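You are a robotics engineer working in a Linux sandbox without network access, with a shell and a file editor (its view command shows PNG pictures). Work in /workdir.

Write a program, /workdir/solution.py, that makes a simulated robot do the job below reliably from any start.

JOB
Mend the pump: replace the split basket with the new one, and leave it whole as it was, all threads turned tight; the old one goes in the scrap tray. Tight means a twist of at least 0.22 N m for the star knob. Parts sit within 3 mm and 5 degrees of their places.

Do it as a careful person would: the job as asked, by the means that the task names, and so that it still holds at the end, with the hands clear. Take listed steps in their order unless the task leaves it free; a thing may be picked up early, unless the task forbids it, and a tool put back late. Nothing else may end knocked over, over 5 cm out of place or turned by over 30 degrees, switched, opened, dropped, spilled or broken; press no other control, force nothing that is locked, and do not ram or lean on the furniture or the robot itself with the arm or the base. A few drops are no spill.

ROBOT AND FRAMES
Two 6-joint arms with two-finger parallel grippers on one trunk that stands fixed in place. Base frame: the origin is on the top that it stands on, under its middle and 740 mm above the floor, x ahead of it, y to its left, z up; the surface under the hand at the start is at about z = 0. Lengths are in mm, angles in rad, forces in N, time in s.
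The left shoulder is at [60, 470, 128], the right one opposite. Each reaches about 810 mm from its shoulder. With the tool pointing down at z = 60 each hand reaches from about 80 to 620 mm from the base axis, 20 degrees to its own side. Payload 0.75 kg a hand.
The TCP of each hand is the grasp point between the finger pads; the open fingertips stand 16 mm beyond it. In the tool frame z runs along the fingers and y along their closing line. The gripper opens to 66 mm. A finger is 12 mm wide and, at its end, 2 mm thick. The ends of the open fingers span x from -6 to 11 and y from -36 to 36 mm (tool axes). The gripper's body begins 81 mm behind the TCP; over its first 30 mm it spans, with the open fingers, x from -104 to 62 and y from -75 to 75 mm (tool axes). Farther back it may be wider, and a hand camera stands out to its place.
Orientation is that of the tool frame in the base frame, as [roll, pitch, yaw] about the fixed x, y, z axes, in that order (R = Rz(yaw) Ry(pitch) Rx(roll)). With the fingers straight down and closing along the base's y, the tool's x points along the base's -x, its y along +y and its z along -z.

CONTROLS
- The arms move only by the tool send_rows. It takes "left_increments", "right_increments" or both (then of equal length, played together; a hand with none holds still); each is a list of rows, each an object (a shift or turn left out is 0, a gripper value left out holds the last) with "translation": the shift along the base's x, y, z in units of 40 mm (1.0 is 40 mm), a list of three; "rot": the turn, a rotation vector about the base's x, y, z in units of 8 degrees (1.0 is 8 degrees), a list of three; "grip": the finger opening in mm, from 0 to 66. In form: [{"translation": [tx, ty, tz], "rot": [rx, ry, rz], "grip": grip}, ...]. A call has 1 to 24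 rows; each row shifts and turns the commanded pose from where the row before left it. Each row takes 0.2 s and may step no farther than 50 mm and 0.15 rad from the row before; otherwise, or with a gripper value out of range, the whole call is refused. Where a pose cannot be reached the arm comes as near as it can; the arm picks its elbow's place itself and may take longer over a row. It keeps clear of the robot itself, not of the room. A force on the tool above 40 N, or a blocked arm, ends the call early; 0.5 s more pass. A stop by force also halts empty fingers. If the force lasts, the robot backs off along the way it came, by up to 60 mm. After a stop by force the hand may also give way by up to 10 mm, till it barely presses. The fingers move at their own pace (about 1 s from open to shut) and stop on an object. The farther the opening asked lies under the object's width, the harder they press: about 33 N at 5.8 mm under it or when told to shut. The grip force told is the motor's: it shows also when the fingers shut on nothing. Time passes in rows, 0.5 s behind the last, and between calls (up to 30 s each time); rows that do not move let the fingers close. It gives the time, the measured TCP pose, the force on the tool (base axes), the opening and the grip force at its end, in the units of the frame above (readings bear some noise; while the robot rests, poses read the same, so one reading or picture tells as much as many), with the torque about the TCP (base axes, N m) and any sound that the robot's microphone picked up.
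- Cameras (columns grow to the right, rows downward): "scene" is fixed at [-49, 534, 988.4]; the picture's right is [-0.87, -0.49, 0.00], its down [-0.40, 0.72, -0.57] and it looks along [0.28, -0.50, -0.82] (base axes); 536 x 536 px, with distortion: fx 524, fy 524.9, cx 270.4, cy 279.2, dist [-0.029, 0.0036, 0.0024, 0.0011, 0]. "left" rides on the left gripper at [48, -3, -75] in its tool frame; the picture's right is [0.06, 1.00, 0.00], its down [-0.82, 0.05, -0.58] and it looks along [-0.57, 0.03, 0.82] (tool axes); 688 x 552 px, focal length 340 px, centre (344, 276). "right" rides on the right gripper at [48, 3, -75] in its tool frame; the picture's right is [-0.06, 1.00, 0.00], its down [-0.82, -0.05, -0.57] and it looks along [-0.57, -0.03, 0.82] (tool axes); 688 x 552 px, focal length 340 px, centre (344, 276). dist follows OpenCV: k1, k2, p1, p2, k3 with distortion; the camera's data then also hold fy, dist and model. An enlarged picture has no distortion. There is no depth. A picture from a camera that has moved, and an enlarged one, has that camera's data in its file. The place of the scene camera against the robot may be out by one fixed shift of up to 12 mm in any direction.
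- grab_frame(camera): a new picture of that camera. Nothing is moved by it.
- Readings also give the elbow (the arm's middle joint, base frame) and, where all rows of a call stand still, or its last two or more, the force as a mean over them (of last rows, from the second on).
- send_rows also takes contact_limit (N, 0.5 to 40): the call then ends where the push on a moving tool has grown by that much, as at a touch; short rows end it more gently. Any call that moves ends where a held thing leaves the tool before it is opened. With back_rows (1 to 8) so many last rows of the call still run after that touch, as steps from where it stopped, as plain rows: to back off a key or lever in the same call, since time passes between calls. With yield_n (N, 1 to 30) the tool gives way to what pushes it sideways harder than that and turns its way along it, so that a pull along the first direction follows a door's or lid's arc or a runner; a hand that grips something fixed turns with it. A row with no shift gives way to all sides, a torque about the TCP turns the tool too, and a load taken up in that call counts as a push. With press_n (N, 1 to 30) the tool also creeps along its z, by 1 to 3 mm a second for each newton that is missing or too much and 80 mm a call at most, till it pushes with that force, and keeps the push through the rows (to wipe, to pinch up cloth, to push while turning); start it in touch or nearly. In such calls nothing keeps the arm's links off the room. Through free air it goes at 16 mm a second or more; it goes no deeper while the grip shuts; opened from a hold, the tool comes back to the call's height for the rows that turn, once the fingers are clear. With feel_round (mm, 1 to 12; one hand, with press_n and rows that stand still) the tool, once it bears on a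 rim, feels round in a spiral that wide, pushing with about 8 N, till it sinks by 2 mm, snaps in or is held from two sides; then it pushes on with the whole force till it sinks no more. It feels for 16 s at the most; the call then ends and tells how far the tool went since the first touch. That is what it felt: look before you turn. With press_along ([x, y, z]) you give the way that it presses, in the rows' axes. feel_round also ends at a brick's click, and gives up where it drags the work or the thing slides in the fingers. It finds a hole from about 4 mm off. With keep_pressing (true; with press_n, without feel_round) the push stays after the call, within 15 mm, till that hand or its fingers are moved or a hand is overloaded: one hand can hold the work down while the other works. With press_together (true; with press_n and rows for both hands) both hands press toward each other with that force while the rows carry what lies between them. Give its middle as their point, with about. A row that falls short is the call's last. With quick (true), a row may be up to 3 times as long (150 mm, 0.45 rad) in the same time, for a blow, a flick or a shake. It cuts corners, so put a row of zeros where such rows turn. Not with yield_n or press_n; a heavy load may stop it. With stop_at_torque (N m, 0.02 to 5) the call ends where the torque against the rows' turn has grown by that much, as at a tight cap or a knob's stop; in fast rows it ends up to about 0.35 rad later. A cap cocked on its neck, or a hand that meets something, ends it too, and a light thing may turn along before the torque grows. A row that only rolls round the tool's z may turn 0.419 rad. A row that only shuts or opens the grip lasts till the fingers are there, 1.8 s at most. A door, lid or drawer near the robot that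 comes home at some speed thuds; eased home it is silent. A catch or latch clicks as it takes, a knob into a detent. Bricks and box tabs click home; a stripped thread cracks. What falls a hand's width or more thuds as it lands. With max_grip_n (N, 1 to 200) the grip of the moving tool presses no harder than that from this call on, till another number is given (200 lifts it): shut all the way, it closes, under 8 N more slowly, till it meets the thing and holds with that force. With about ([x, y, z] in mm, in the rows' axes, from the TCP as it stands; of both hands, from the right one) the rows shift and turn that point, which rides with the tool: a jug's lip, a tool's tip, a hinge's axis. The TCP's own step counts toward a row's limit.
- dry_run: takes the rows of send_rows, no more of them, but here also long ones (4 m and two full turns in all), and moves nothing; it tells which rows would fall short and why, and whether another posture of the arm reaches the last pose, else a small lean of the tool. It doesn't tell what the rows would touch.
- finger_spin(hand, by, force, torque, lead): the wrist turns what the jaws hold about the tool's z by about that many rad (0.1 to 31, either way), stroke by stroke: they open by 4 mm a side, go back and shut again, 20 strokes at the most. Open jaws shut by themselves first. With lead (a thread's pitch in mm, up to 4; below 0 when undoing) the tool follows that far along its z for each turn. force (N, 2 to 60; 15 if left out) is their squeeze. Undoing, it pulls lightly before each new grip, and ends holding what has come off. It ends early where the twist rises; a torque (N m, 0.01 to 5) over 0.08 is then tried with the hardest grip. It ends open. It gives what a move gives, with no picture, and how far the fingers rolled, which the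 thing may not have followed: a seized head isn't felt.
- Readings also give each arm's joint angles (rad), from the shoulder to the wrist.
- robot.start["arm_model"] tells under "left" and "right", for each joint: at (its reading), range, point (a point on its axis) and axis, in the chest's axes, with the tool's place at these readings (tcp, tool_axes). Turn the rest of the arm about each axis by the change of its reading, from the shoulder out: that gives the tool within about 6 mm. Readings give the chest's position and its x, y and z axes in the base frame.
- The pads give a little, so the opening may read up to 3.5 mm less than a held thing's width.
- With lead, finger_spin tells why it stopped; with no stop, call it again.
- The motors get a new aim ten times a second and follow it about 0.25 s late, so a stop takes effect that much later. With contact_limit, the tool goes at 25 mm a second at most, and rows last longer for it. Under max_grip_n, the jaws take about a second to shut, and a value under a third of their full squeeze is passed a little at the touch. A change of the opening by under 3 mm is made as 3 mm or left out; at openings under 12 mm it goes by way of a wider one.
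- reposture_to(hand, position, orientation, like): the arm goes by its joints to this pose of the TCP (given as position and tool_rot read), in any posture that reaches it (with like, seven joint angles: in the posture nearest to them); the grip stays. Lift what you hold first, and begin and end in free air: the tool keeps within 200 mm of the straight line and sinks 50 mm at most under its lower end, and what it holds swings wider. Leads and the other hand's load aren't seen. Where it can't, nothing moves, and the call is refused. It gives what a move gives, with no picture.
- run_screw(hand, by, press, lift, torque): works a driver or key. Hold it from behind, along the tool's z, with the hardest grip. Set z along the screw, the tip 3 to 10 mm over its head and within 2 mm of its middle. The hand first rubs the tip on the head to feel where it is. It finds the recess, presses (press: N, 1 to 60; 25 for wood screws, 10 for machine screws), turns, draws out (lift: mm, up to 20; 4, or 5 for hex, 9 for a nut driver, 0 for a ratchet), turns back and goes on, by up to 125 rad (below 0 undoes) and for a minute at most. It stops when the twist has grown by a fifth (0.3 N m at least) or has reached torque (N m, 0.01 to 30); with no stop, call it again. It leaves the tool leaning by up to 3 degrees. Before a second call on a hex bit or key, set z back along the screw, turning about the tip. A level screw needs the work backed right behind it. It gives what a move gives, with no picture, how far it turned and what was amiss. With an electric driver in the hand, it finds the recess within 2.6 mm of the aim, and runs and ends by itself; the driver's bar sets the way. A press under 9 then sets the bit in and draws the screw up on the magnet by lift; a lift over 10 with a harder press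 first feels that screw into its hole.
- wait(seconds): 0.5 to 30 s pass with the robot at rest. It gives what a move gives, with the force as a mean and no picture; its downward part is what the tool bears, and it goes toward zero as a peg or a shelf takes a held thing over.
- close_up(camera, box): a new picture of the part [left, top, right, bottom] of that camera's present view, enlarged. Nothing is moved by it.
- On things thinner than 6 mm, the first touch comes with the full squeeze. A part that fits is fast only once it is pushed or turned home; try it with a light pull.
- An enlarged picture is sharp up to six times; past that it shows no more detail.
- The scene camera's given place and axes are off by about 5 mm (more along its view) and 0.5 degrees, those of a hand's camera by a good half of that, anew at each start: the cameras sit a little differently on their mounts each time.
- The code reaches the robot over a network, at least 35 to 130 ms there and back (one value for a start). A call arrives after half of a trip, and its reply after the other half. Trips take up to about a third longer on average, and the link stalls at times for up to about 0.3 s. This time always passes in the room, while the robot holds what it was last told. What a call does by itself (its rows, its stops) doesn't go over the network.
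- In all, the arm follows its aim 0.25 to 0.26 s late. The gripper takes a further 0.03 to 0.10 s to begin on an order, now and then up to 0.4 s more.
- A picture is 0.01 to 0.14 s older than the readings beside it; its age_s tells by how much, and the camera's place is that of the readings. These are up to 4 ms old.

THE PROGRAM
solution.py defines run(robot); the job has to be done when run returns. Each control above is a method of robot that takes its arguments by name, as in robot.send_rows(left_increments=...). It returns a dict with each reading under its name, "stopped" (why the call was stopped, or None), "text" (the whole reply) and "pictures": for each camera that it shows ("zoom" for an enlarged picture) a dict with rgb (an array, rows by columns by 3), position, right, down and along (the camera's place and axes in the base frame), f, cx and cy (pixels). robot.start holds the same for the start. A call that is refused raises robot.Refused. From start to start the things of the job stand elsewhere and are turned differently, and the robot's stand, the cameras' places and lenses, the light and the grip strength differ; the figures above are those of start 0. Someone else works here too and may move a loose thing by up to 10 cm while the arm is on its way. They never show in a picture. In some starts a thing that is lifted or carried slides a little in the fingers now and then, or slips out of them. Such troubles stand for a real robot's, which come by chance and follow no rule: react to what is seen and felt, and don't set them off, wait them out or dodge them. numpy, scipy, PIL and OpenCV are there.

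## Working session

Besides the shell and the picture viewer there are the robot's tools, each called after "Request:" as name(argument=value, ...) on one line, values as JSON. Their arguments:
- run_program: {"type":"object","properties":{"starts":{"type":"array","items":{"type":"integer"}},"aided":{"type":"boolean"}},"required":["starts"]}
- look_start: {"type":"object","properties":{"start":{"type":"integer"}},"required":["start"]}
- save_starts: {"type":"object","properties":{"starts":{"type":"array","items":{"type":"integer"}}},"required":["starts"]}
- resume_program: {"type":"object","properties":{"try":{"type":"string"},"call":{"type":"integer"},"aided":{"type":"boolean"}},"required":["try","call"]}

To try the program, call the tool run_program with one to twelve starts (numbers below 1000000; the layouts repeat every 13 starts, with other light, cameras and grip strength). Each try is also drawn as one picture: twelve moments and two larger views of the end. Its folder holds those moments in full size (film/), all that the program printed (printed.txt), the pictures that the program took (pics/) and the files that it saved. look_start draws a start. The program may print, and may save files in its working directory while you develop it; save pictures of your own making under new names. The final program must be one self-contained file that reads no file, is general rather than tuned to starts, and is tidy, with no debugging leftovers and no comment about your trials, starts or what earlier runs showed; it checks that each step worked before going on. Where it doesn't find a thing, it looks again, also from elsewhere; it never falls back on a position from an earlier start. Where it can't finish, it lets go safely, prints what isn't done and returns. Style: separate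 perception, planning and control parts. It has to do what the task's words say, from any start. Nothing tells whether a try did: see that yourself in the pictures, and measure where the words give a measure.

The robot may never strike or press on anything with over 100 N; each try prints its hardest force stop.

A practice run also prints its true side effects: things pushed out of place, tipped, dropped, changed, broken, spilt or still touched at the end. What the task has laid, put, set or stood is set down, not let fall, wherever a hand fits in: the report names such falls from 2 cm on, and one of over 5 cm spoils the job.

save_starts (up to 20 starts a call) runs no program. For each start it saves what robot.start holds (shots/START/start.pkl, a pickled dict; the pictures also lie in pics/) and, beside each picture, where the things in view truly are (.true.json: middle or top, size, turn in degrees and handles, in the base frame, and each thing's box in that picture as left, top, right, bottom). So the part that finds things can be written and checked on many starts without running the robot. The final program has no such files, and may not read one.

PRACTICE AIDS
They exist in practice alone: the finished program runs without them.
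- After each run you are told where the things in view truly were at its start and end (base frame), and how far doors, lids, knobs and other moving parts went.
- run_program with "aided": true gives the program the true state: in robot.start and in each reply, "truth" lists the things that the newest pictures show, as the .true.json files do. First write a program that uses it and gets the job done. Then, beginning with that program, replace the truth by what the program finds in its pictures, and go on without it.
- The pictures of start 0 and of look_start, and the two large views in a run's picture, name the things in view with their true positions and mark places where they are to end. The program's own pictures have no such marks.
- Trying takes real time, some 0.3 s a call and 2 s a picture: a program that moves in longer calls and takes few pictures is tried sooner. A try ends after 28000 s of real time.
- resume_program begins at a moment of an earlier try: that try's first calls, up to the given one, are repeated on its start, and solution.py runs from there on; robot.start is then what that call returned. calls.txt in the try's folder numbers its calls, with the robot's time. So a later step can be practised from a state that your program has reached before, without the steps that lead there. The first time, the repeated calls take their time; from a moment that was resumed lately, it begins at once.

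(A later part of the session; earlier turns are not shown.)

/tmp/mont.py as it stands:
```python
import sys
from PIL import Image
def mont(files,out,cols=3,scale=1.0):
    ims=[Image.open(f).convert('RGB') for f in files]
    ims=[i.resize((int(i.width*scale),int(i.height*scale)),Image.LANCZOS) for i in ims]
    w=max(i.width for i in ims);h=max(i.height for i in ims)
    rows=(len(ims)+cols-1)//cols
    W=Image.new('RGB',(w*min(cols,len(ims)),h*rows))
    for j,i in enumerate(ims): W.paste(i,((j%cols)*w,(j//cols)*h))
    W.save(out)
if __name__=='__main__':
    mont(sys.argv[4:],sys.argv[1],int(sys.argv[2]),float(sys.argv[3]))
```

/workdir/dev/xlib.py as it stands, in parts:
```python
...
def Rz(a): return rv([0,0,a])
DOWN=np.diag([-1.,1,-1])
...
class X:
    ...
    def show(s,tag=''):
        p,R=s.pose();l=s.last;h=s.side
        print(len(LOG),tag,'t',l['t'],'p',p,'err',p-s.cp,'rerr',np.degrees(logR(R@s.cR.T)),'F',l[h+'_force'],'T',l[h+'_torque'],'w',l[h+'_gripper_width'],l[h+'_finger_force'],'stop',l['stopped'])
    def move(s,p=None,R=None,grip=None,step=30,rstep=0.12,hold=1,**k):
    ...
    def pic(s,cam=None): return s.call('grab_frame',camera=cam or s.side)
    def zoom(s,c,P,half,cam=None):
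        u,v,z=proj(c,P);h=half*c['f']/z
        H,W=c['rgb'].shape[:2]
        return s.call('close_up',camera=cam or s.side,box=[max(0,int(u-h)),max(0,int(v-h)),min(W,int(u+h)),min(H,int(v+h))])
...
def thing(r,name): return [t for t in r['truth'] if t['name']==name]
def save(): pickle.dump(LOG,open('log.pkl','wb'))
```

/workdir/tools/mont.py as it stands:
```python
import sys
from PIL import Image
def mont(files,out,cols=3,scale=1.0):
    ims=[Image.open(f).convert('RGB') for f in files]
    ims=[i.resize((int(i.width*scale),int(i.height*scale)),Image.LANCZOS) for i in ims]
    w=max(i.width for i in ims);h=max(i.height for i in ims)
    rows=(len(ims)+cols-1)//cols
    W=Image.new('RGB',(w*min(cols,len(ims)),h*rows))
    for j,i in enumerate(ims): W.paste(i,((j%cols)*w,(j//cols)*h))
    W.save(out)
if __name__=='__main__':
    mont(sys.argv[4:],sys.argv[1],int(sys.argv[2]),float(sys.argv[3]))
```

```bash
cd /workdir; head -48 runs/004_start1/printed.txt; ls runs/004_start1 runs/004_start1/pics | tr '\n' ' '; python3 tools/mont.py /tmp/a.png 3 0.8 $(ls runs/004_start1/pics/*left.png | tail -6)
```

```text
0 start t 0.0 p [280.9 217.  378.6] err [0. 0. 0.] rerr [0. 0. 0.] F [-0.1, -0.5, -0.4] T [-0.01, -0.01, 0.03] w 66.1 0.1 stop None
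1 zero t 1.0 p [281.  217.1 378.5] err [ 0.1  0.1 -0.1] rerr [-0.   -0.11 -0.  ] F [2.0, -1.6, 2.9] T [0.05, 0.07, -0.04] w 66.1 0.1 stop None
2 zero t 2.1 p [281.  217.1 378.4] err [ 0.1  0.1 -0.2] rerr [ 0.11 -0.11 -0.  ] F [1.2, -0.7, 2.3] T [0.04, 0.06, -0.02] w 66.1 0.0 stop None
t: 2.1
left_position: [281.0, 217.1, 378.4]
left_tool_rot: [3.133, -0.003, 3.141]
left_force: [1.2, -0.7, 2.3]
left_mean force: [1.25, -1.47, 2.74]
left_torque: [0.04, 0.06, -0.02]
left_gripper_width: 66.1
left_finger_force: 0.0
left_joint angles: [0.853, 0.072, 0.0, 0.955, -0.002, 2.124, 0.852]
left_elbow: [113.1, 409.1, 423.1]
right_position: [300.6, -470.1, 326.2]
right_tool_rot: [-3.14, -0.007, 3.138]
right_force: [1.0, -0.5, 0.0]
right_mean force: [0.5, -0.36, 0.56]
right_torque: [-0.02, 0.0, -0.01]
right_gripper_width: 66.1
right_finger_force: 0.1
right_joint angles: [0.002, -0.335, 0.0, 1.583, -0.002, 1.901, 0.003]
right_elbow: [18.0, -470.0, 431.0]
left joints allow a turn about the tool's z of: [3.84, -2.094]
chest position: [-0.0, 0.1, 127.8]
chest axes: [[1.0, 0.0, 0.0], [0.0, 1.0, 0.0], [0.0, 0.0, 1.0]] dict_keys([])
3 above t 4.1 p [181.9 102.6 360.5] err [-1.1  2.6  0.5] rerr [-0.06 -0.46 -0.06] F [-1.6, 4.3, -3.2] T [-0.04, -0.06, 0.01] w 66.1 0.1 stop None
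4 zero t 5.2 p [181.8 102.5 360.6] err [-1.2  2.5  0.6] rerr [-0.06 -0.46 -0.06] F [-1.4, 4.6, -2.7] T [-0.04, -0.02, 0.02] w 66.1 0.1 stop None
6 dx t 6.4 p [182.  102.1 360.7] err [-2.   2.1  0.7] rerr [-0.17 -0.46 -0.06] F [-2.9, 6.2, -5.3] T [-0.07, -0.05, 0.02] w 66.1 0.0 stop None
7 dx t 7.4 p [182.8 100.8 361. ] err [-2.2  0.8  1. ] rerr [-0.29 -0.46 -0.06] F [-2.1, 5.7, -6.3] T [-0.15, -0.06, 0.01] w 66.1 0.1 stop None
8 dx t 8.5 p [183.4 100.9 360.9] err [-2.6  0.9  0.9] rerr [-0.29 -0.46  0.01] F [0.1, -0.2, 2.5] T [0.06, 0.02, 0.02] w 66.1 0.0 stop None
9 dx t 9.5 p [183.5 100.8 360.7] err [-3.5  0.8  0.7] rerr [-0.17 -0.46  0.01] F [-0.2, 0.0, 0.7] T [0.09, -0.02, -0.01] w 66.1 0.0 stop None
10 dx t 10.6 p [184.9 101.2 360.8] err [-3.1  1.2  0.8] rerr [-0.17 -0.46  0.01] F [-1.3, 3.2, -2.7] T [0.03, -0.02, 0.04] w 66.1 0.0 stop None
11 dx t 11.6 p [186.1 101.2 360.8] err [-2.9  1.2  0.8] rerr [-0.29 -0.46  0.01] F [-2.5, 6.2, -6.0] T [-0.13, -0.04, 0.02] w 66.1 0.1 stop None
12 dx t 12.7 p [186.2 101.2 360.9] err [-1.8  1.2  0.9] rerr [-0.29 -0.46  0.01] F [-1.2, 4.9, -5.6] T [-0.08, -0.06, 0.0] w 66.1 0.1 stop None
13 dx t 13.8 p [186.2 101.3 361.1] err [-0.8  1.3  1.1] rerr [-0.17 -0.46  0.01] F [-1.8, 6.3, -6.3] T [-0.09, -0.06, 0.02] w 66.1 0.0 stop None
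14 dx t 14.8 p [185.5 100.9 361.3] err [-0.5  0.9  1.3] rerr [-0.29 -0.46 -0.06] F [-1.1, 4.8, -4.8] T [-0.1, -0.08, 0.01] w 66.1 0.1 stop None
15 dx t 15.9 p [184.8 100.7 361.2] err [-0.2  0.7  1.2] rerr [-0.29 -0.46 -0.06] F [-0.2, 0.4, 1.2] T [0.06, 0.0, 0.01] w 66.1 0.1 stop None
16 dx t 17.0 p [184.8 100.7 361.1] err [0.8 0.7 1.1] rerr [-0.17 -0.46 -0.06] F [-0.6, 2.5, -1.6] T [-0.06, -0.03, -0.02] w 66.1 0.0 stop None
17 dx t 18.0 p [184.3 100.5 361. ] err [1.3 0.5 1. ] rerr [-0.17 -0.4  -0.06] F [1.4, -1.8, 2.6] T [0.0, -0.04, 0.02] w 66.1 0.0 stop None
18 dx t 19.0 p [183.2 100.3 359.3] err [ 1.2  0.3 -0.7] rerr [ 0.11 -0.29 -0.  ] F [0.6, -0.8, 2.6] T [0.1, 0.0, -0.01] w 66.1 0.1 stop None
19 dx t 20.1 p [182.4  99.4 357.2] err [ 1.4 -0.6 -2.8] rerr [ 0.4  -0.17 -0.  ] F [0.4, -3.9, 4.8] T [0.13, 0.01, 0.01] w 66.1 0.0 stop None
20 dz t 21.1 p [180.3 100.  358.9] err [-0.7  0.  -3.1] rerr [ 0.34 -0.29 -0.  ] F [-1.3, 3.9, -4.1] T [-0.12, -0.07, 0.0] w 66.1 0.1 stop None
21 dz t 22.2 p [179.9 101.3 363.3] err [-1.1  1.3 -0.7] rerr [ 0.06 -0.4  -0.  ] F [-2.0, 5.4, -6.2] T [-0.13, -0.09, -0.01] w 66.1 0.1 stop None
22 dz t 23.2 p [180.  101.3 366.6] err [-1.   1.3  0.6] rerr [-0.17 -0.4   0.01] F [-2.4, 6.8, -6.0] T [-0.15, -0.08, 0.0] w 66.1 0.0 stop None
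23 dz t 24.3 p [180.2 100.6 368.8] err [-0.8  0.6  0.8] rerr [-0.17 -0.4   0.01] F [-2.1, 4.4, -3.2] T [-0.1, -0.02, 0.06] w 66.1 0.1 stop None
24 dz t 25.3 p [180.4  99.9 366.3] err [-0.6 -0.1  0.3] rerr [-0.   -0.29  0.01] F [0.9, -2.6, 2.8] T [0.09, 0.01, 0.04] w 66.1 0.0 stop None
25 dz t 26.4 p [181.1  98.3 361.8] err [ 0.1 -1.7 -2.2] rerr [ 0.34 -0.29  0.06] F [2.0, -3.5, 4.2] T [0.12, 0.01, 0.03] w 66.1 0.0 stop None
26 dz t 27.4 p [181.5  96.8 355.7] err [ 0.5 -3.2 -6.3] rerr [1.03 0.   0.06] F [1.3, -5.3, 4.9] T [0.16, 0.01, 0.02] w 66.1 0.1 stop None
runs/004_start1: calls.txt film film.png log.pkl pics printed.txt solution.py  runs/004_start1/pics: 000_left.json 000_left.png 000_right.json 000_right.png 000_scene.json 000_scene.png 006_left.json 006_left.png 037_left.json 037_left.png 039_left.json 039_left.png 042_left.json 042_left.png 044_left.json 044_left.png 047_left.json 047_left.png 
```

View /tmp/a.png

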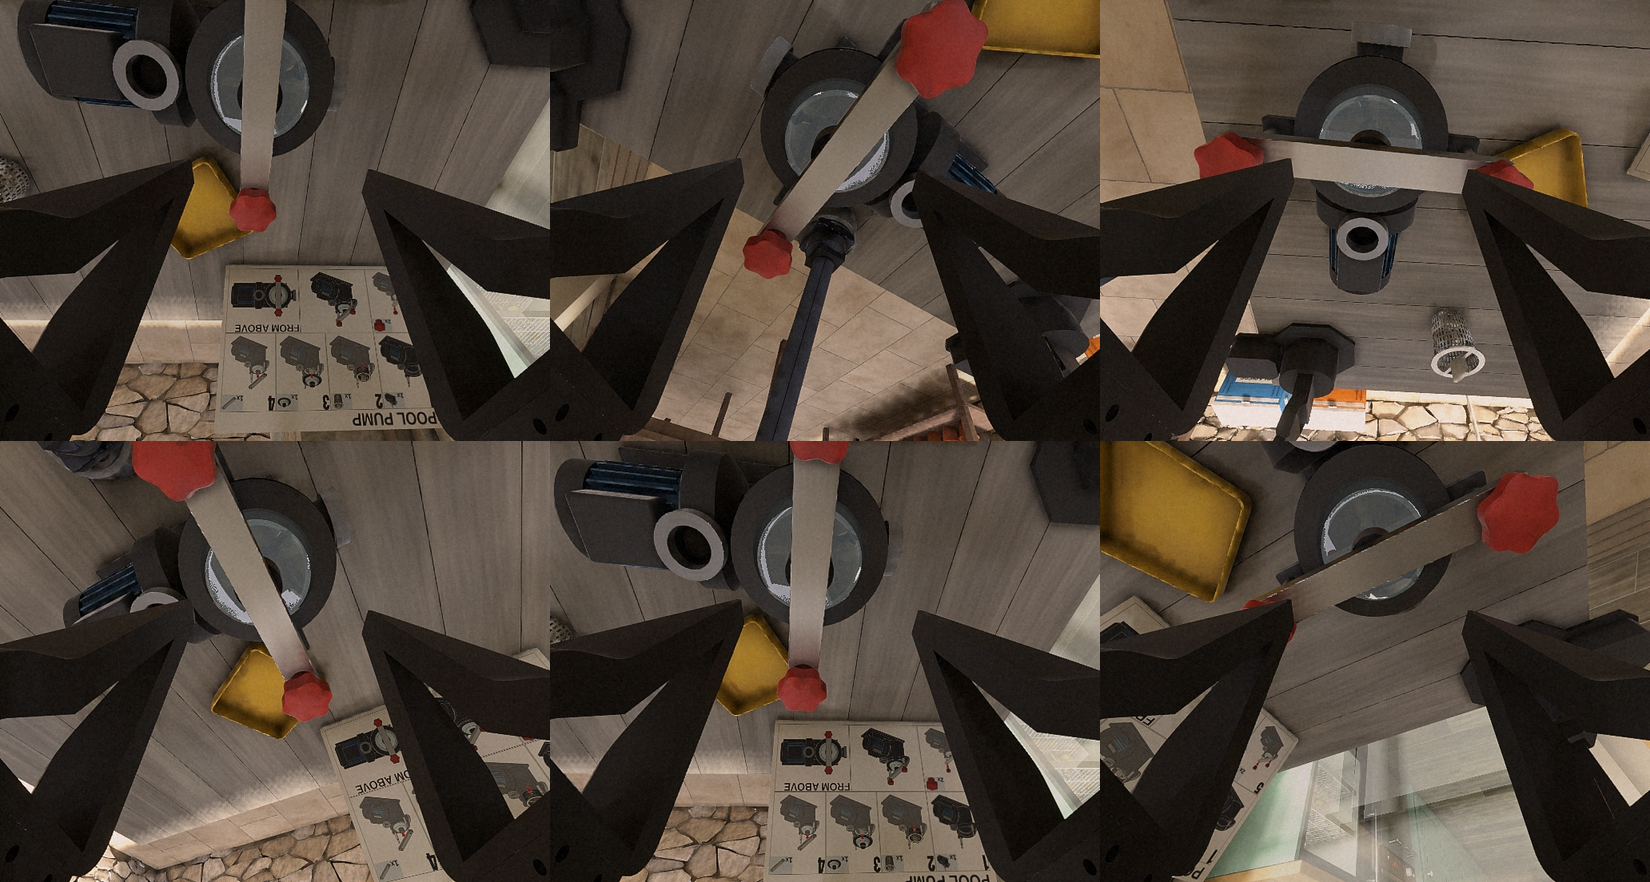

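```bash
cd /workdir && cat > dev/kin.py <<'E'
import numpy as np, math
from scipy.spatial.transform import Rotation as Ro
def rv(v): return Ro.from_rotvec(v).as_matrix()
def logR(R): return Ro.from_matrix(R).as_rotvec()
J=[0,1,3,4,5,6]
class Kin:
    def __init__(s,start,side):
        m=start['arm_model'][side]; c=np.array(start['chest position'])
        s.at=np.array(m['at'])[J]; s.pt=np.array(m['point'])[J]+c; ax=np.array(m['axis'])[J]; s.ax=ax/np.linalg.norm(ax,axis=1)[:,None]
        s.tcp=np.array(m['tcp'])+c; s.R0=Ro.from_matrix(np.array(m['tool_axes']).T).as_matrix(); s.range=np.array(m['range'])[J]
    def fk(s,q,jac=False):
        R=np.eye(3);t=np.zeros(3);A=[];P=[]
        for i in range(6):
            A.append(R@s.ax[i]);P.append(R@s.pt[i]+t)
            r=rv(s.ax[i]*(q[i]-s.at[i])); t=t+R@(s.pt[i]-r@s.pt[i]); R=R@r
        p=R@s.tcp+t
        if jac:
            A=np.array(A);P=np.array(P)
            return p,R@s.R0,np.vstack([np.cross(A,p-P).T,A.T]),A,P
        return p,R@s.R0
    def ik(s,p,R,q):
        q=np.array(q,float)
        for _ in range(50):
            a,b,Jm,_,_=s.fk(q,True); e=np.r_[p-a,200*logR(R@b.T)]; Jm[3:]*=200
            if np.abs(e).max()<1e-4: break
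            q+=np.clip(np.linalg.solve(Jm.T@Jm+1e-2*np.eye(6),Jm.T@e),-.3,.3)
        return q
E
python3 - <<'E'
import sys;sys.path.insert(0,'dev')
from kin import *
import pickle
np.set_printoptions(precision=1,suppress=True,linewidth=200)
st=pickle.load(open('shots/1/start.pkl','rb'));K=Kin(st,'left')
L=pickle.load(open('runs/004_start1/log.pkl','rb'))
pq=None
for i,(n,k,r,cp,cR) in enumerate(L):
    if n!='send_rows':continue
    q=np.array(r['left_joint angles'])[J]
    p,R=K.fk(q); Rr=Ro.from_euler('xyz',r['left_tool_rot']).as_matrix()
    qc=K.ik(cp,cR,q); qm=K.ik(np.array(r['left_position']),Rr,q)
    _,_,Jm,_,_=K.fk(q,True)
    F=np.r_[np.array(r['left_force'])/1000,r['left_torque']]
    print(i+1,'fk-read',p-r['left_position'],'dqc',(qc-(pq if pq is not None else qc))*1000,'q-qc',(qm-qc)*1000,'tau',np.round(Jm.T@F*10,0));pq=qc
E
```

```text
1 fk-read [ 0.2  0.3 -0.2] dqc [0. 0. 0. 0. 0. 0.] q-qc [ 0.5 -1.4  2.2 -1.8 -2.1 -0.4] tau [-1. -3. -8. -0. -4. -0.]
2 fk-read [ 0.2  0.3 -0.1] dqc [0. 0. 0. 0. 0. 0.] q-qc [ 1.3 -0.4  1.3 -3.3 -0.7 -0.5] tau [-1. -4. -6. -0. -2. -0.]
3 fk-read [ 0.8  0.2 -0.1] dqc [ 395.   195.2 -205.9    4.    10.   397.2] q-qc [  4.3 -16.7  23.5  -8.6 -10.3  -1.2] tau [ 1.  1. 10. -0.  9.  0.]
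4 fk-read [ 0.5  0.2 -0.2] dqc [-0. -0.  0.  0. -0.  0.] q-qc [  4.6 -16.   22.1  -8.6  -9.6  -0.9] tau [-1. -1.  9. -0.  9.  0.]
6 fk-read [ 0.5  0.  -0.3] dqc [-2.4  1.7 -2.6 -0.   0.9 -2.4] q-qc [  6.6 -17.1  23.4  -7.8 -11.7   1.5] tau [ 3.  4. 16.  1. 13.  0.]
7 fk-read [-0.   0.5  0.3] dqc [-2.4  1.7 -2.6 -0.   0.9 -2.4] q-qc [  7.8 -12.1  14.6  -7.   -9.8   3. ] tau [ 1.  9. 17.  0. 11.  0.]
8 fk-read [-0.1  0.1 -0.1] dqc [-2.4  1.7 -2.7 -0.   0.9 -2.4] q-qc [  8.6 -13.7  17.4  -7.  -11.1   5.1] tau [-0. -9. -6. -0.  0.  0.]
9 fk-read [-0.2  0.2 -0.2] dqc [-2.4  1.7 -2.7 -0.   1.  -2.4] q-qc [ 11.2 -13.4  17.8  -7.7  -9.8   7.3] tau [ 1. -2. -1. -0.  1. -0.]
10 fk-read [-0.1  0.3 -0.3] dqc [-2.4  1.8 -2.7 -0.   1.  -2.4] q-qc [  9.9 -14.5  19.2  -7.7 -10.1   6. ] tau [ 0.  3.  9. -0.  7.  0.]
11 fk-read [-0.   0.1 -0.3] dqc [-2.4  1.8 -2.8 -0.   1.  -2.4] q-qc [  9.  -16.3  21.9  -7.  -13.    5.5] tau [ 1.  6. 17.  1. 12.  0.]
12 fk-read [-0.1  0.   0.1] dqc [ 2.4 -1.8  2.8  0.  -1.   2.4] q-qc [  6.4 -14.   17.9  -7.  -11.3   2.9] tau [-2.  9. 15. -1.  9.  0.]
13 fk-read [-0.1  0.1  0.4] dqc [ 2.4 -1.8  2.7  0.  -1.   2.4] q-qc [  4.2 -10.1  11.1  -7.8  -6.5   0.3] tau [-2.  8. 18. -1. 12.  0.]
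14 fk-read [ 0.3 -0.1 -0.6] dqc [ 2.4 -1.7  2.7  0.  -1.   2.4] q-qc [ 3.5 -8.8  8.5 -7.  -6.9 -1.2] tau [-2.  6. 13. -1.  9.  0.]
15 fk-read [ 0.3 -0.2 -0.2] dqc [ 2.4 -1.7  2.7  0.  -0.9  2.4] q-qc [ 3.  -7.6  7.  -7.1 -6.7 -1.8] tau [ 0. -5. -2. -0.  1.  0.]
16 fk-read [ 0.3 -0.2 -0.4] dqc [ 2.4 -1.7  2.6  0.  -0.9  2.4] q-qc [ 0.9 -4.2  2.2 -7.8 -3.3 -4.3] tau [-1. -0.  4. -0.  4. -0.]
17 fk-read [-0.   0.1 -0. ] dqc [ 2.4 -1.7  2.6  0.  -0.9  2.4] q-qc [-0.7 -2.4 -0.3 -6.7 -2.4 -5.2] tau [-3. -5. -8. -2. -4.  0.]
18 fk-read [-0.1  0.2 -0.1] dqc [ 2.4 -1.7  2.6  0.  -0.9  2.4] q-qc [-0.4 -1.5  5.  -6.4 -3.2 -3.8] tau [-1. -7. -6. -1. -1. -0.]
19 fk-read [ 0.1  0.4 -0.4] dqc [ 2.4 -1.7  2.5  0.  -0.9  2.4] q-qc [-0.3  2.2  7.6 -6.  -4.1 -3.5] tau [  3.  -9. -13.   1.  -6.   0.]
20 fk-read [0.  0.1 0.1] dqc [  0.    6.7 -18.2   0.   11.5   0.1] q-qc [  5.1  -7.1  23.1  -7.8 -11.9   0.9] tau [ 0.  5. 11. -0.  7.  0.]
21 fk-read [ 0.   0.1 -0. ] dqc [  0.    7.  -18.8   0.   11.8   0.1] q-qc [  5.2 -12.4  21.9  -8.3 -10.8   0.7] tau [ 1.  9. 16.  0. 10. -0.]
22 fk-read [-0.1  0.  -0.8] dqc [  0.    7.4 -19.6   0.   12.1   0.1] q-qc [  4.3 -12.   16.3  -6.9  -9.3   0.7] tau [ 1.  4. 16.  0. 13.  0.]
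23 fk-read [-0.1  0.1 -0.1] dqc [  0.    7.8 -20.4   0.   12.6   0.1] q-qc [ 4.4 -7.4  8.4 -6.9 -6.   0.7] tau [ 2. -0.  8.  1.  9.  1.]
24 fk-read [-0.1  0.2 -0.4] dqc [ -0.   -7.8  20.4  -0.  -12.6  -0.1] q-qc [ 4.  -1.1  0.6 -5.7 -1.   1. ] tau [-1. -3. -7. -0. -5.  0.]
25 fk-read [-0.2  0.   0.1] dqc [ -0.   -7.4  19.6  -0.  -12.1  -0.1] q-qc [ 4.5  5.8 -0.2 -7.9 -1.4  1.2] tau [ -4.  -6. -11.  -2.  -7.   0.]
26 fk-read [-0.2  0.2  0.2] dqc [ -0.   -7.   18.8  -0.  -11.8  -0.1] q-qc [ 4.1 14.3  2.8 -6.5  0.   1.8] tau [  1.  -5. -13.   0.  -9.   0.]
27 fk-read [0.3 0.6 0.2] dqc [ -0.   -6.7  18.2  -0.  -11.5  -0.1] q-qc [ 4.9 21.1 -3.5 -7.2  1.3  1.2] tau [  6.  -3. -14.   2. -11.   0.]
28 fk-read [ 0.2  0.3 -0.1] dqc [  0.   -6.4  17.6  -0.  -11.2  -0.1] q-qc [ 4.4 24.7  2.  -7.1 -1.4  1.8] tau [  2.  -3. -19.   1. -16.  -0.]
29 fk-read [0.1 0.2 0. ] dqc [ -0.   -6.1  17.   -0.  -10.9  -0.1] q-qc [ 4.4 27.7 -5.7 -7.1  3.3  2. ] tau [  1.  -5. -17.   1. -13.  -0.]
30 fk-read [-0.1  0.1 -0.1] dqc [  -54.1   -79.7   212.9    -4.9  -141.1 -2673.9] q-qc [ -4.   39.5 -20.2  12.3  28.1   2.1] tau [  0.  -4. -18.   0. -12.   0.]
32 fk-read [ 0.1  0.2 -0.7] dqc [  33.6  -62.3   84.9    0.6  -22.  1081.1] q-qc [-10.3  24.9  -2.2  13.8  13.9  -8.7] tau [ -3.  -2. -14.  -1. -10.  -0.]
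34 fk-read [-0.3  0.3  0.1] dqc [  52.4   16.5  -22.1    0.9    5.4 1099.9] q-qc [-1.1  7.1 16.   1.9 -1.4 -6.5] tau [ 2. 11. 10.  1.  2. -0.]
36 fk-read [ 0.4  0.  -0.3] dqc [ 14.   36.  -49.2   0.2  12.9 537.7] q-qc [ 2.  -9.8  9.5 -6.4 -1.   1.2] tau [ 1.  3. 12.  1.  8. -1.]
38 fk-read [ 0.2  0.4 -0.3] dqc [ -12.3   84.6 -121.4   -0.2   36.  1034.8] q-qc [  6.3  -6.7   7.  -15.5   8.1  -7.9] tau [-2.  5. 16. -1. 11. -0.]
```

```bash
cd /workdir && cat > dev/e2.py <<'E'
def run(robot):
    a=X(robot,'left')
    lid=np.array(thing(robot.start,'strainer lid')[0]['centre'])
    def look(p,yaw,tilt,zs=()):
        R=Rz(np.radians(yaw))@rv([0,np.radians(tilt),0])@DOWN
        a.move(p,R,hold=2);a.show('look')
        c=a.pic()['pictures']['left']
        for P,h in zs: a.zoom(c,P,h)
        return c
    look([190,150,370],-90,0)
    look([183,120,330],-90,-15,[([183,100,200],110)])
    look([230,100,320],0,0,[([266,96,240],45)])
    look([266,96,285],0,0,[([266,96,240],45)])
    look([266,125,300],-90,0,[([266,96,240],45)])
    look([266,200,300],-90,0)
    look([300,200,200],-115,-35,[([266,96,220],60),([183,100,190],90)])
    look([300,220,300],-90,0)
    look([400,300,200],-20,0)
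    for g in (66,50,36,24,12,0):
        a.move(grip=g,hold=6);a.show('grip');a.pic()
    save()
E
cat dev/xlib.py dev/e2.py > solution.py
```

```text
(no output)
```

Request:
run_program(starts=[1], aided=true)

```text
start 1: the program ran to its end; ended at 41 s after 36 calls; force stops 0; side effects: none; picture: runs/005_start1/film.png
truly, at the start (base frame, mm): pool pump middle [179.0, 27.0, 117.0], turned -92.0 degrees; new basket middle [367.0, -331.0, 64.0], turned -114.0 degrees; strainer lid middle [183.0, 100.0, 184.0], turned -92.0 degrees; clamp bar middle [183.0, 100.0, 216.0], turned -2.0 degrees; star knob middle [99.0, 103.0, 237.0], turned -92.0 degrees; star knob middle [266.0, 96.0, 237.0], turned -92.0 degrees; split basket middle [183.0, 100.0, 117.0], turned -92.0 degrees; scrap tray top [420.0, -12.0, 4.0], turned 120.0 degrees
truly, at the end (base frame, mm): pool pump middle [179.0, 27.0, 117.0], turned -92.0 degrees; new basket middle [367.0, -331.0, 64.0], turned -114.0 degrees; strainer lid middle [183.0, 100.0, 184.0], turned -92.0 degrees; clamp bar middle [183.0, 100.0, 216.0], turned -2.0 degrees; star knob middle [99.0, 103.0, 237.0], turned -92.0 degrees; star knob middle [266.0, 96.0, 237.0], turned -92.0 degrees; split basket middle [183.0, 100.0, 117.0], turned -92.0 degrees; scrap tray top [420.0, -12.0, 4.0], turned 120.0 degrees; leaflet middle [665.0, 242.0, 133.0], turned -90.0 degrees; scrap tray middle [420.0, -12.0, 18.0], turned 120.0 degrees
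1 look t 3.8 p [189.  151.7 372.8] err [-1.   1.7  2.8] rerr [-0.    1.12  0.41] F [-1.5, 4.8, -5.6] T [-0.1, -0.07, 0.01] w 66.1 0.1 stop None
3 look t 5.7 p [183.8 116.2 323.9] err [ 0.8 -3.8 -6.1] rerr [ 1.42  1.37 -0.16] F [1.8, -5.3, 4.2] T [0.15, 0.03, 0.0] w 66.1 0.1 stop None
6 look t 9.9 p [227.4 101.9 321.4] err [-2.6  1.9  1.4] rerr [-0.09 -0.4  -0.49] F [-2.4, 4.8, -4.0] T [-0.06, -0.06, 0.0] w 66.1 0.1 stop None
9 look t 11.7 p [262.2  98.5 290. ] err [-3.8  2.5  5. ] rerr [-0.38 -0.57 -0.09] F [0.0, -1.3, 3.0] T [0.11, -0.01, 0.03] w 66.1 0.0 stop None
12 look t 15.9 p [268.  122.1 290.4] err [ 2.  -2.9 -9.6] rerr [1.2  1.87 0.15] F [1.2, -2.3, 0.0] T [-0.02, -0.07, -0.02] w 66.1 0.0 stop None
15 look t 17.9 p [266.9 198.2 294.1] err [ 0.9 -1.8 -5.9] rerr [0.97 1.98 0.03] F [2.5, -4.5, 2.9] T [0.12, 0.05, -0.01] w 66.1 0.1 stop None
17 look t 20.5 p [298.6 204.1 206.1] err [-1.4  4.1  6.1] rerr [ 0.26  0.58 -0.65] F [0.7, -0.1, 2.5] T [0.09, 0.07, -0.09] w 66.1 0.0 stop None
21 look t 23.4 p [298.  222.4 302.3] err [-2.   2.4  2.3] rerr [-0.4   1.41 -0.22] F [-2.8, 3.8, -3.6] T [-0.11, -0.05, -0.01] w 66.1 0.1 stop None
23 look t 26.8 p [398.3 301.2 205.3] err [-1.7  1.2  5.3] rerr [-0.78 -0.02 -0.32] F [-1.4, 0.7, -0.2] T [-0.03, 0.0, -0.02] w 66.1 0.1 stop None
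25 grip t 29.0 p [398.2 301.3 204.9] err [-1.8  1.3  4.9] rerr [-0.68  0.07 -0.2 ] F [-0.8, 0.7, -0.2] T [-0.05, -0.08, -0.01] w 66.1 0.1 stop None
27 grip t 31.4 p [398.2 301.7 204.5] err [-1.8  1.7  4.5] rerr [-0.68  0.07 -0.2 ] F [0.2, -1.2, 1.5] T [0.02, 0.08, 0.01] w 50.2 0.1 stop None
29 grip t 33.8 p [398.3 301.7 204.2] err [-1.7  1.7  4.2] rerr [-0.66  0.12 -0.2 ] F [-2.0, 0.4, -0.1] T [-0.01, 0.01, 0.0] w 36.1 0.1 stop None
31 grip t 36.2 p [398.4 301.6 203.9] err [-1.6  1.6  3.9] rerr [-0.66  0.12 -0.2 ] F [0.2, -0.8, 0.3] T [0.01, 0.02, -0.04] w 23.9 0.1 stop None
33 grip t 38.6 p [398.4 301.6 203.6] err [-1.6  1.6  3.6] rerr [-0.68  0.25 -0.2 ] F [-0.1, 1.3, -0.2] T [0.02, -0.02, 0.03] w 12.2 0.0 stop None
35 grip t 41.1 p [398.5 301.6 203.6] err [-1.5  1.6  3.6] rerr [-0.68  0.25 -0.2 ] F [-3.0, 0.5, -1.1] T [-0.03, -0.07, 0.04] w 0.0 21.9 stop None
```

```bash
cd /workdir; ls runs/005_start1/pics/*.png | xargs -n1 basename | tr '\n' ' '; python3 tools/mont.py /tmp/a.png 3 0.8 $(ls runs/005_start1/pics/*zoom.png);python3 tools/mont.py /tmp/b.png 3 0.7 $(ls runs/005_start1/pics/*left.png | tail -6)
```

```text
000_left.png 000_right.png 000_scene.png 002_left.png 005_left.png 006_zoom.png 008_left.png 009_zoom.png 012_left.png 013_zoom.png 015_left.png 016_zoom.png 019_left.png 021_left.png 022_zoom.png 023_zoom.png 026_left.png 028_left.png 031_left.png 033_left.png 035_left.png 038_left.png 040_left.png 043_left.png 
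```

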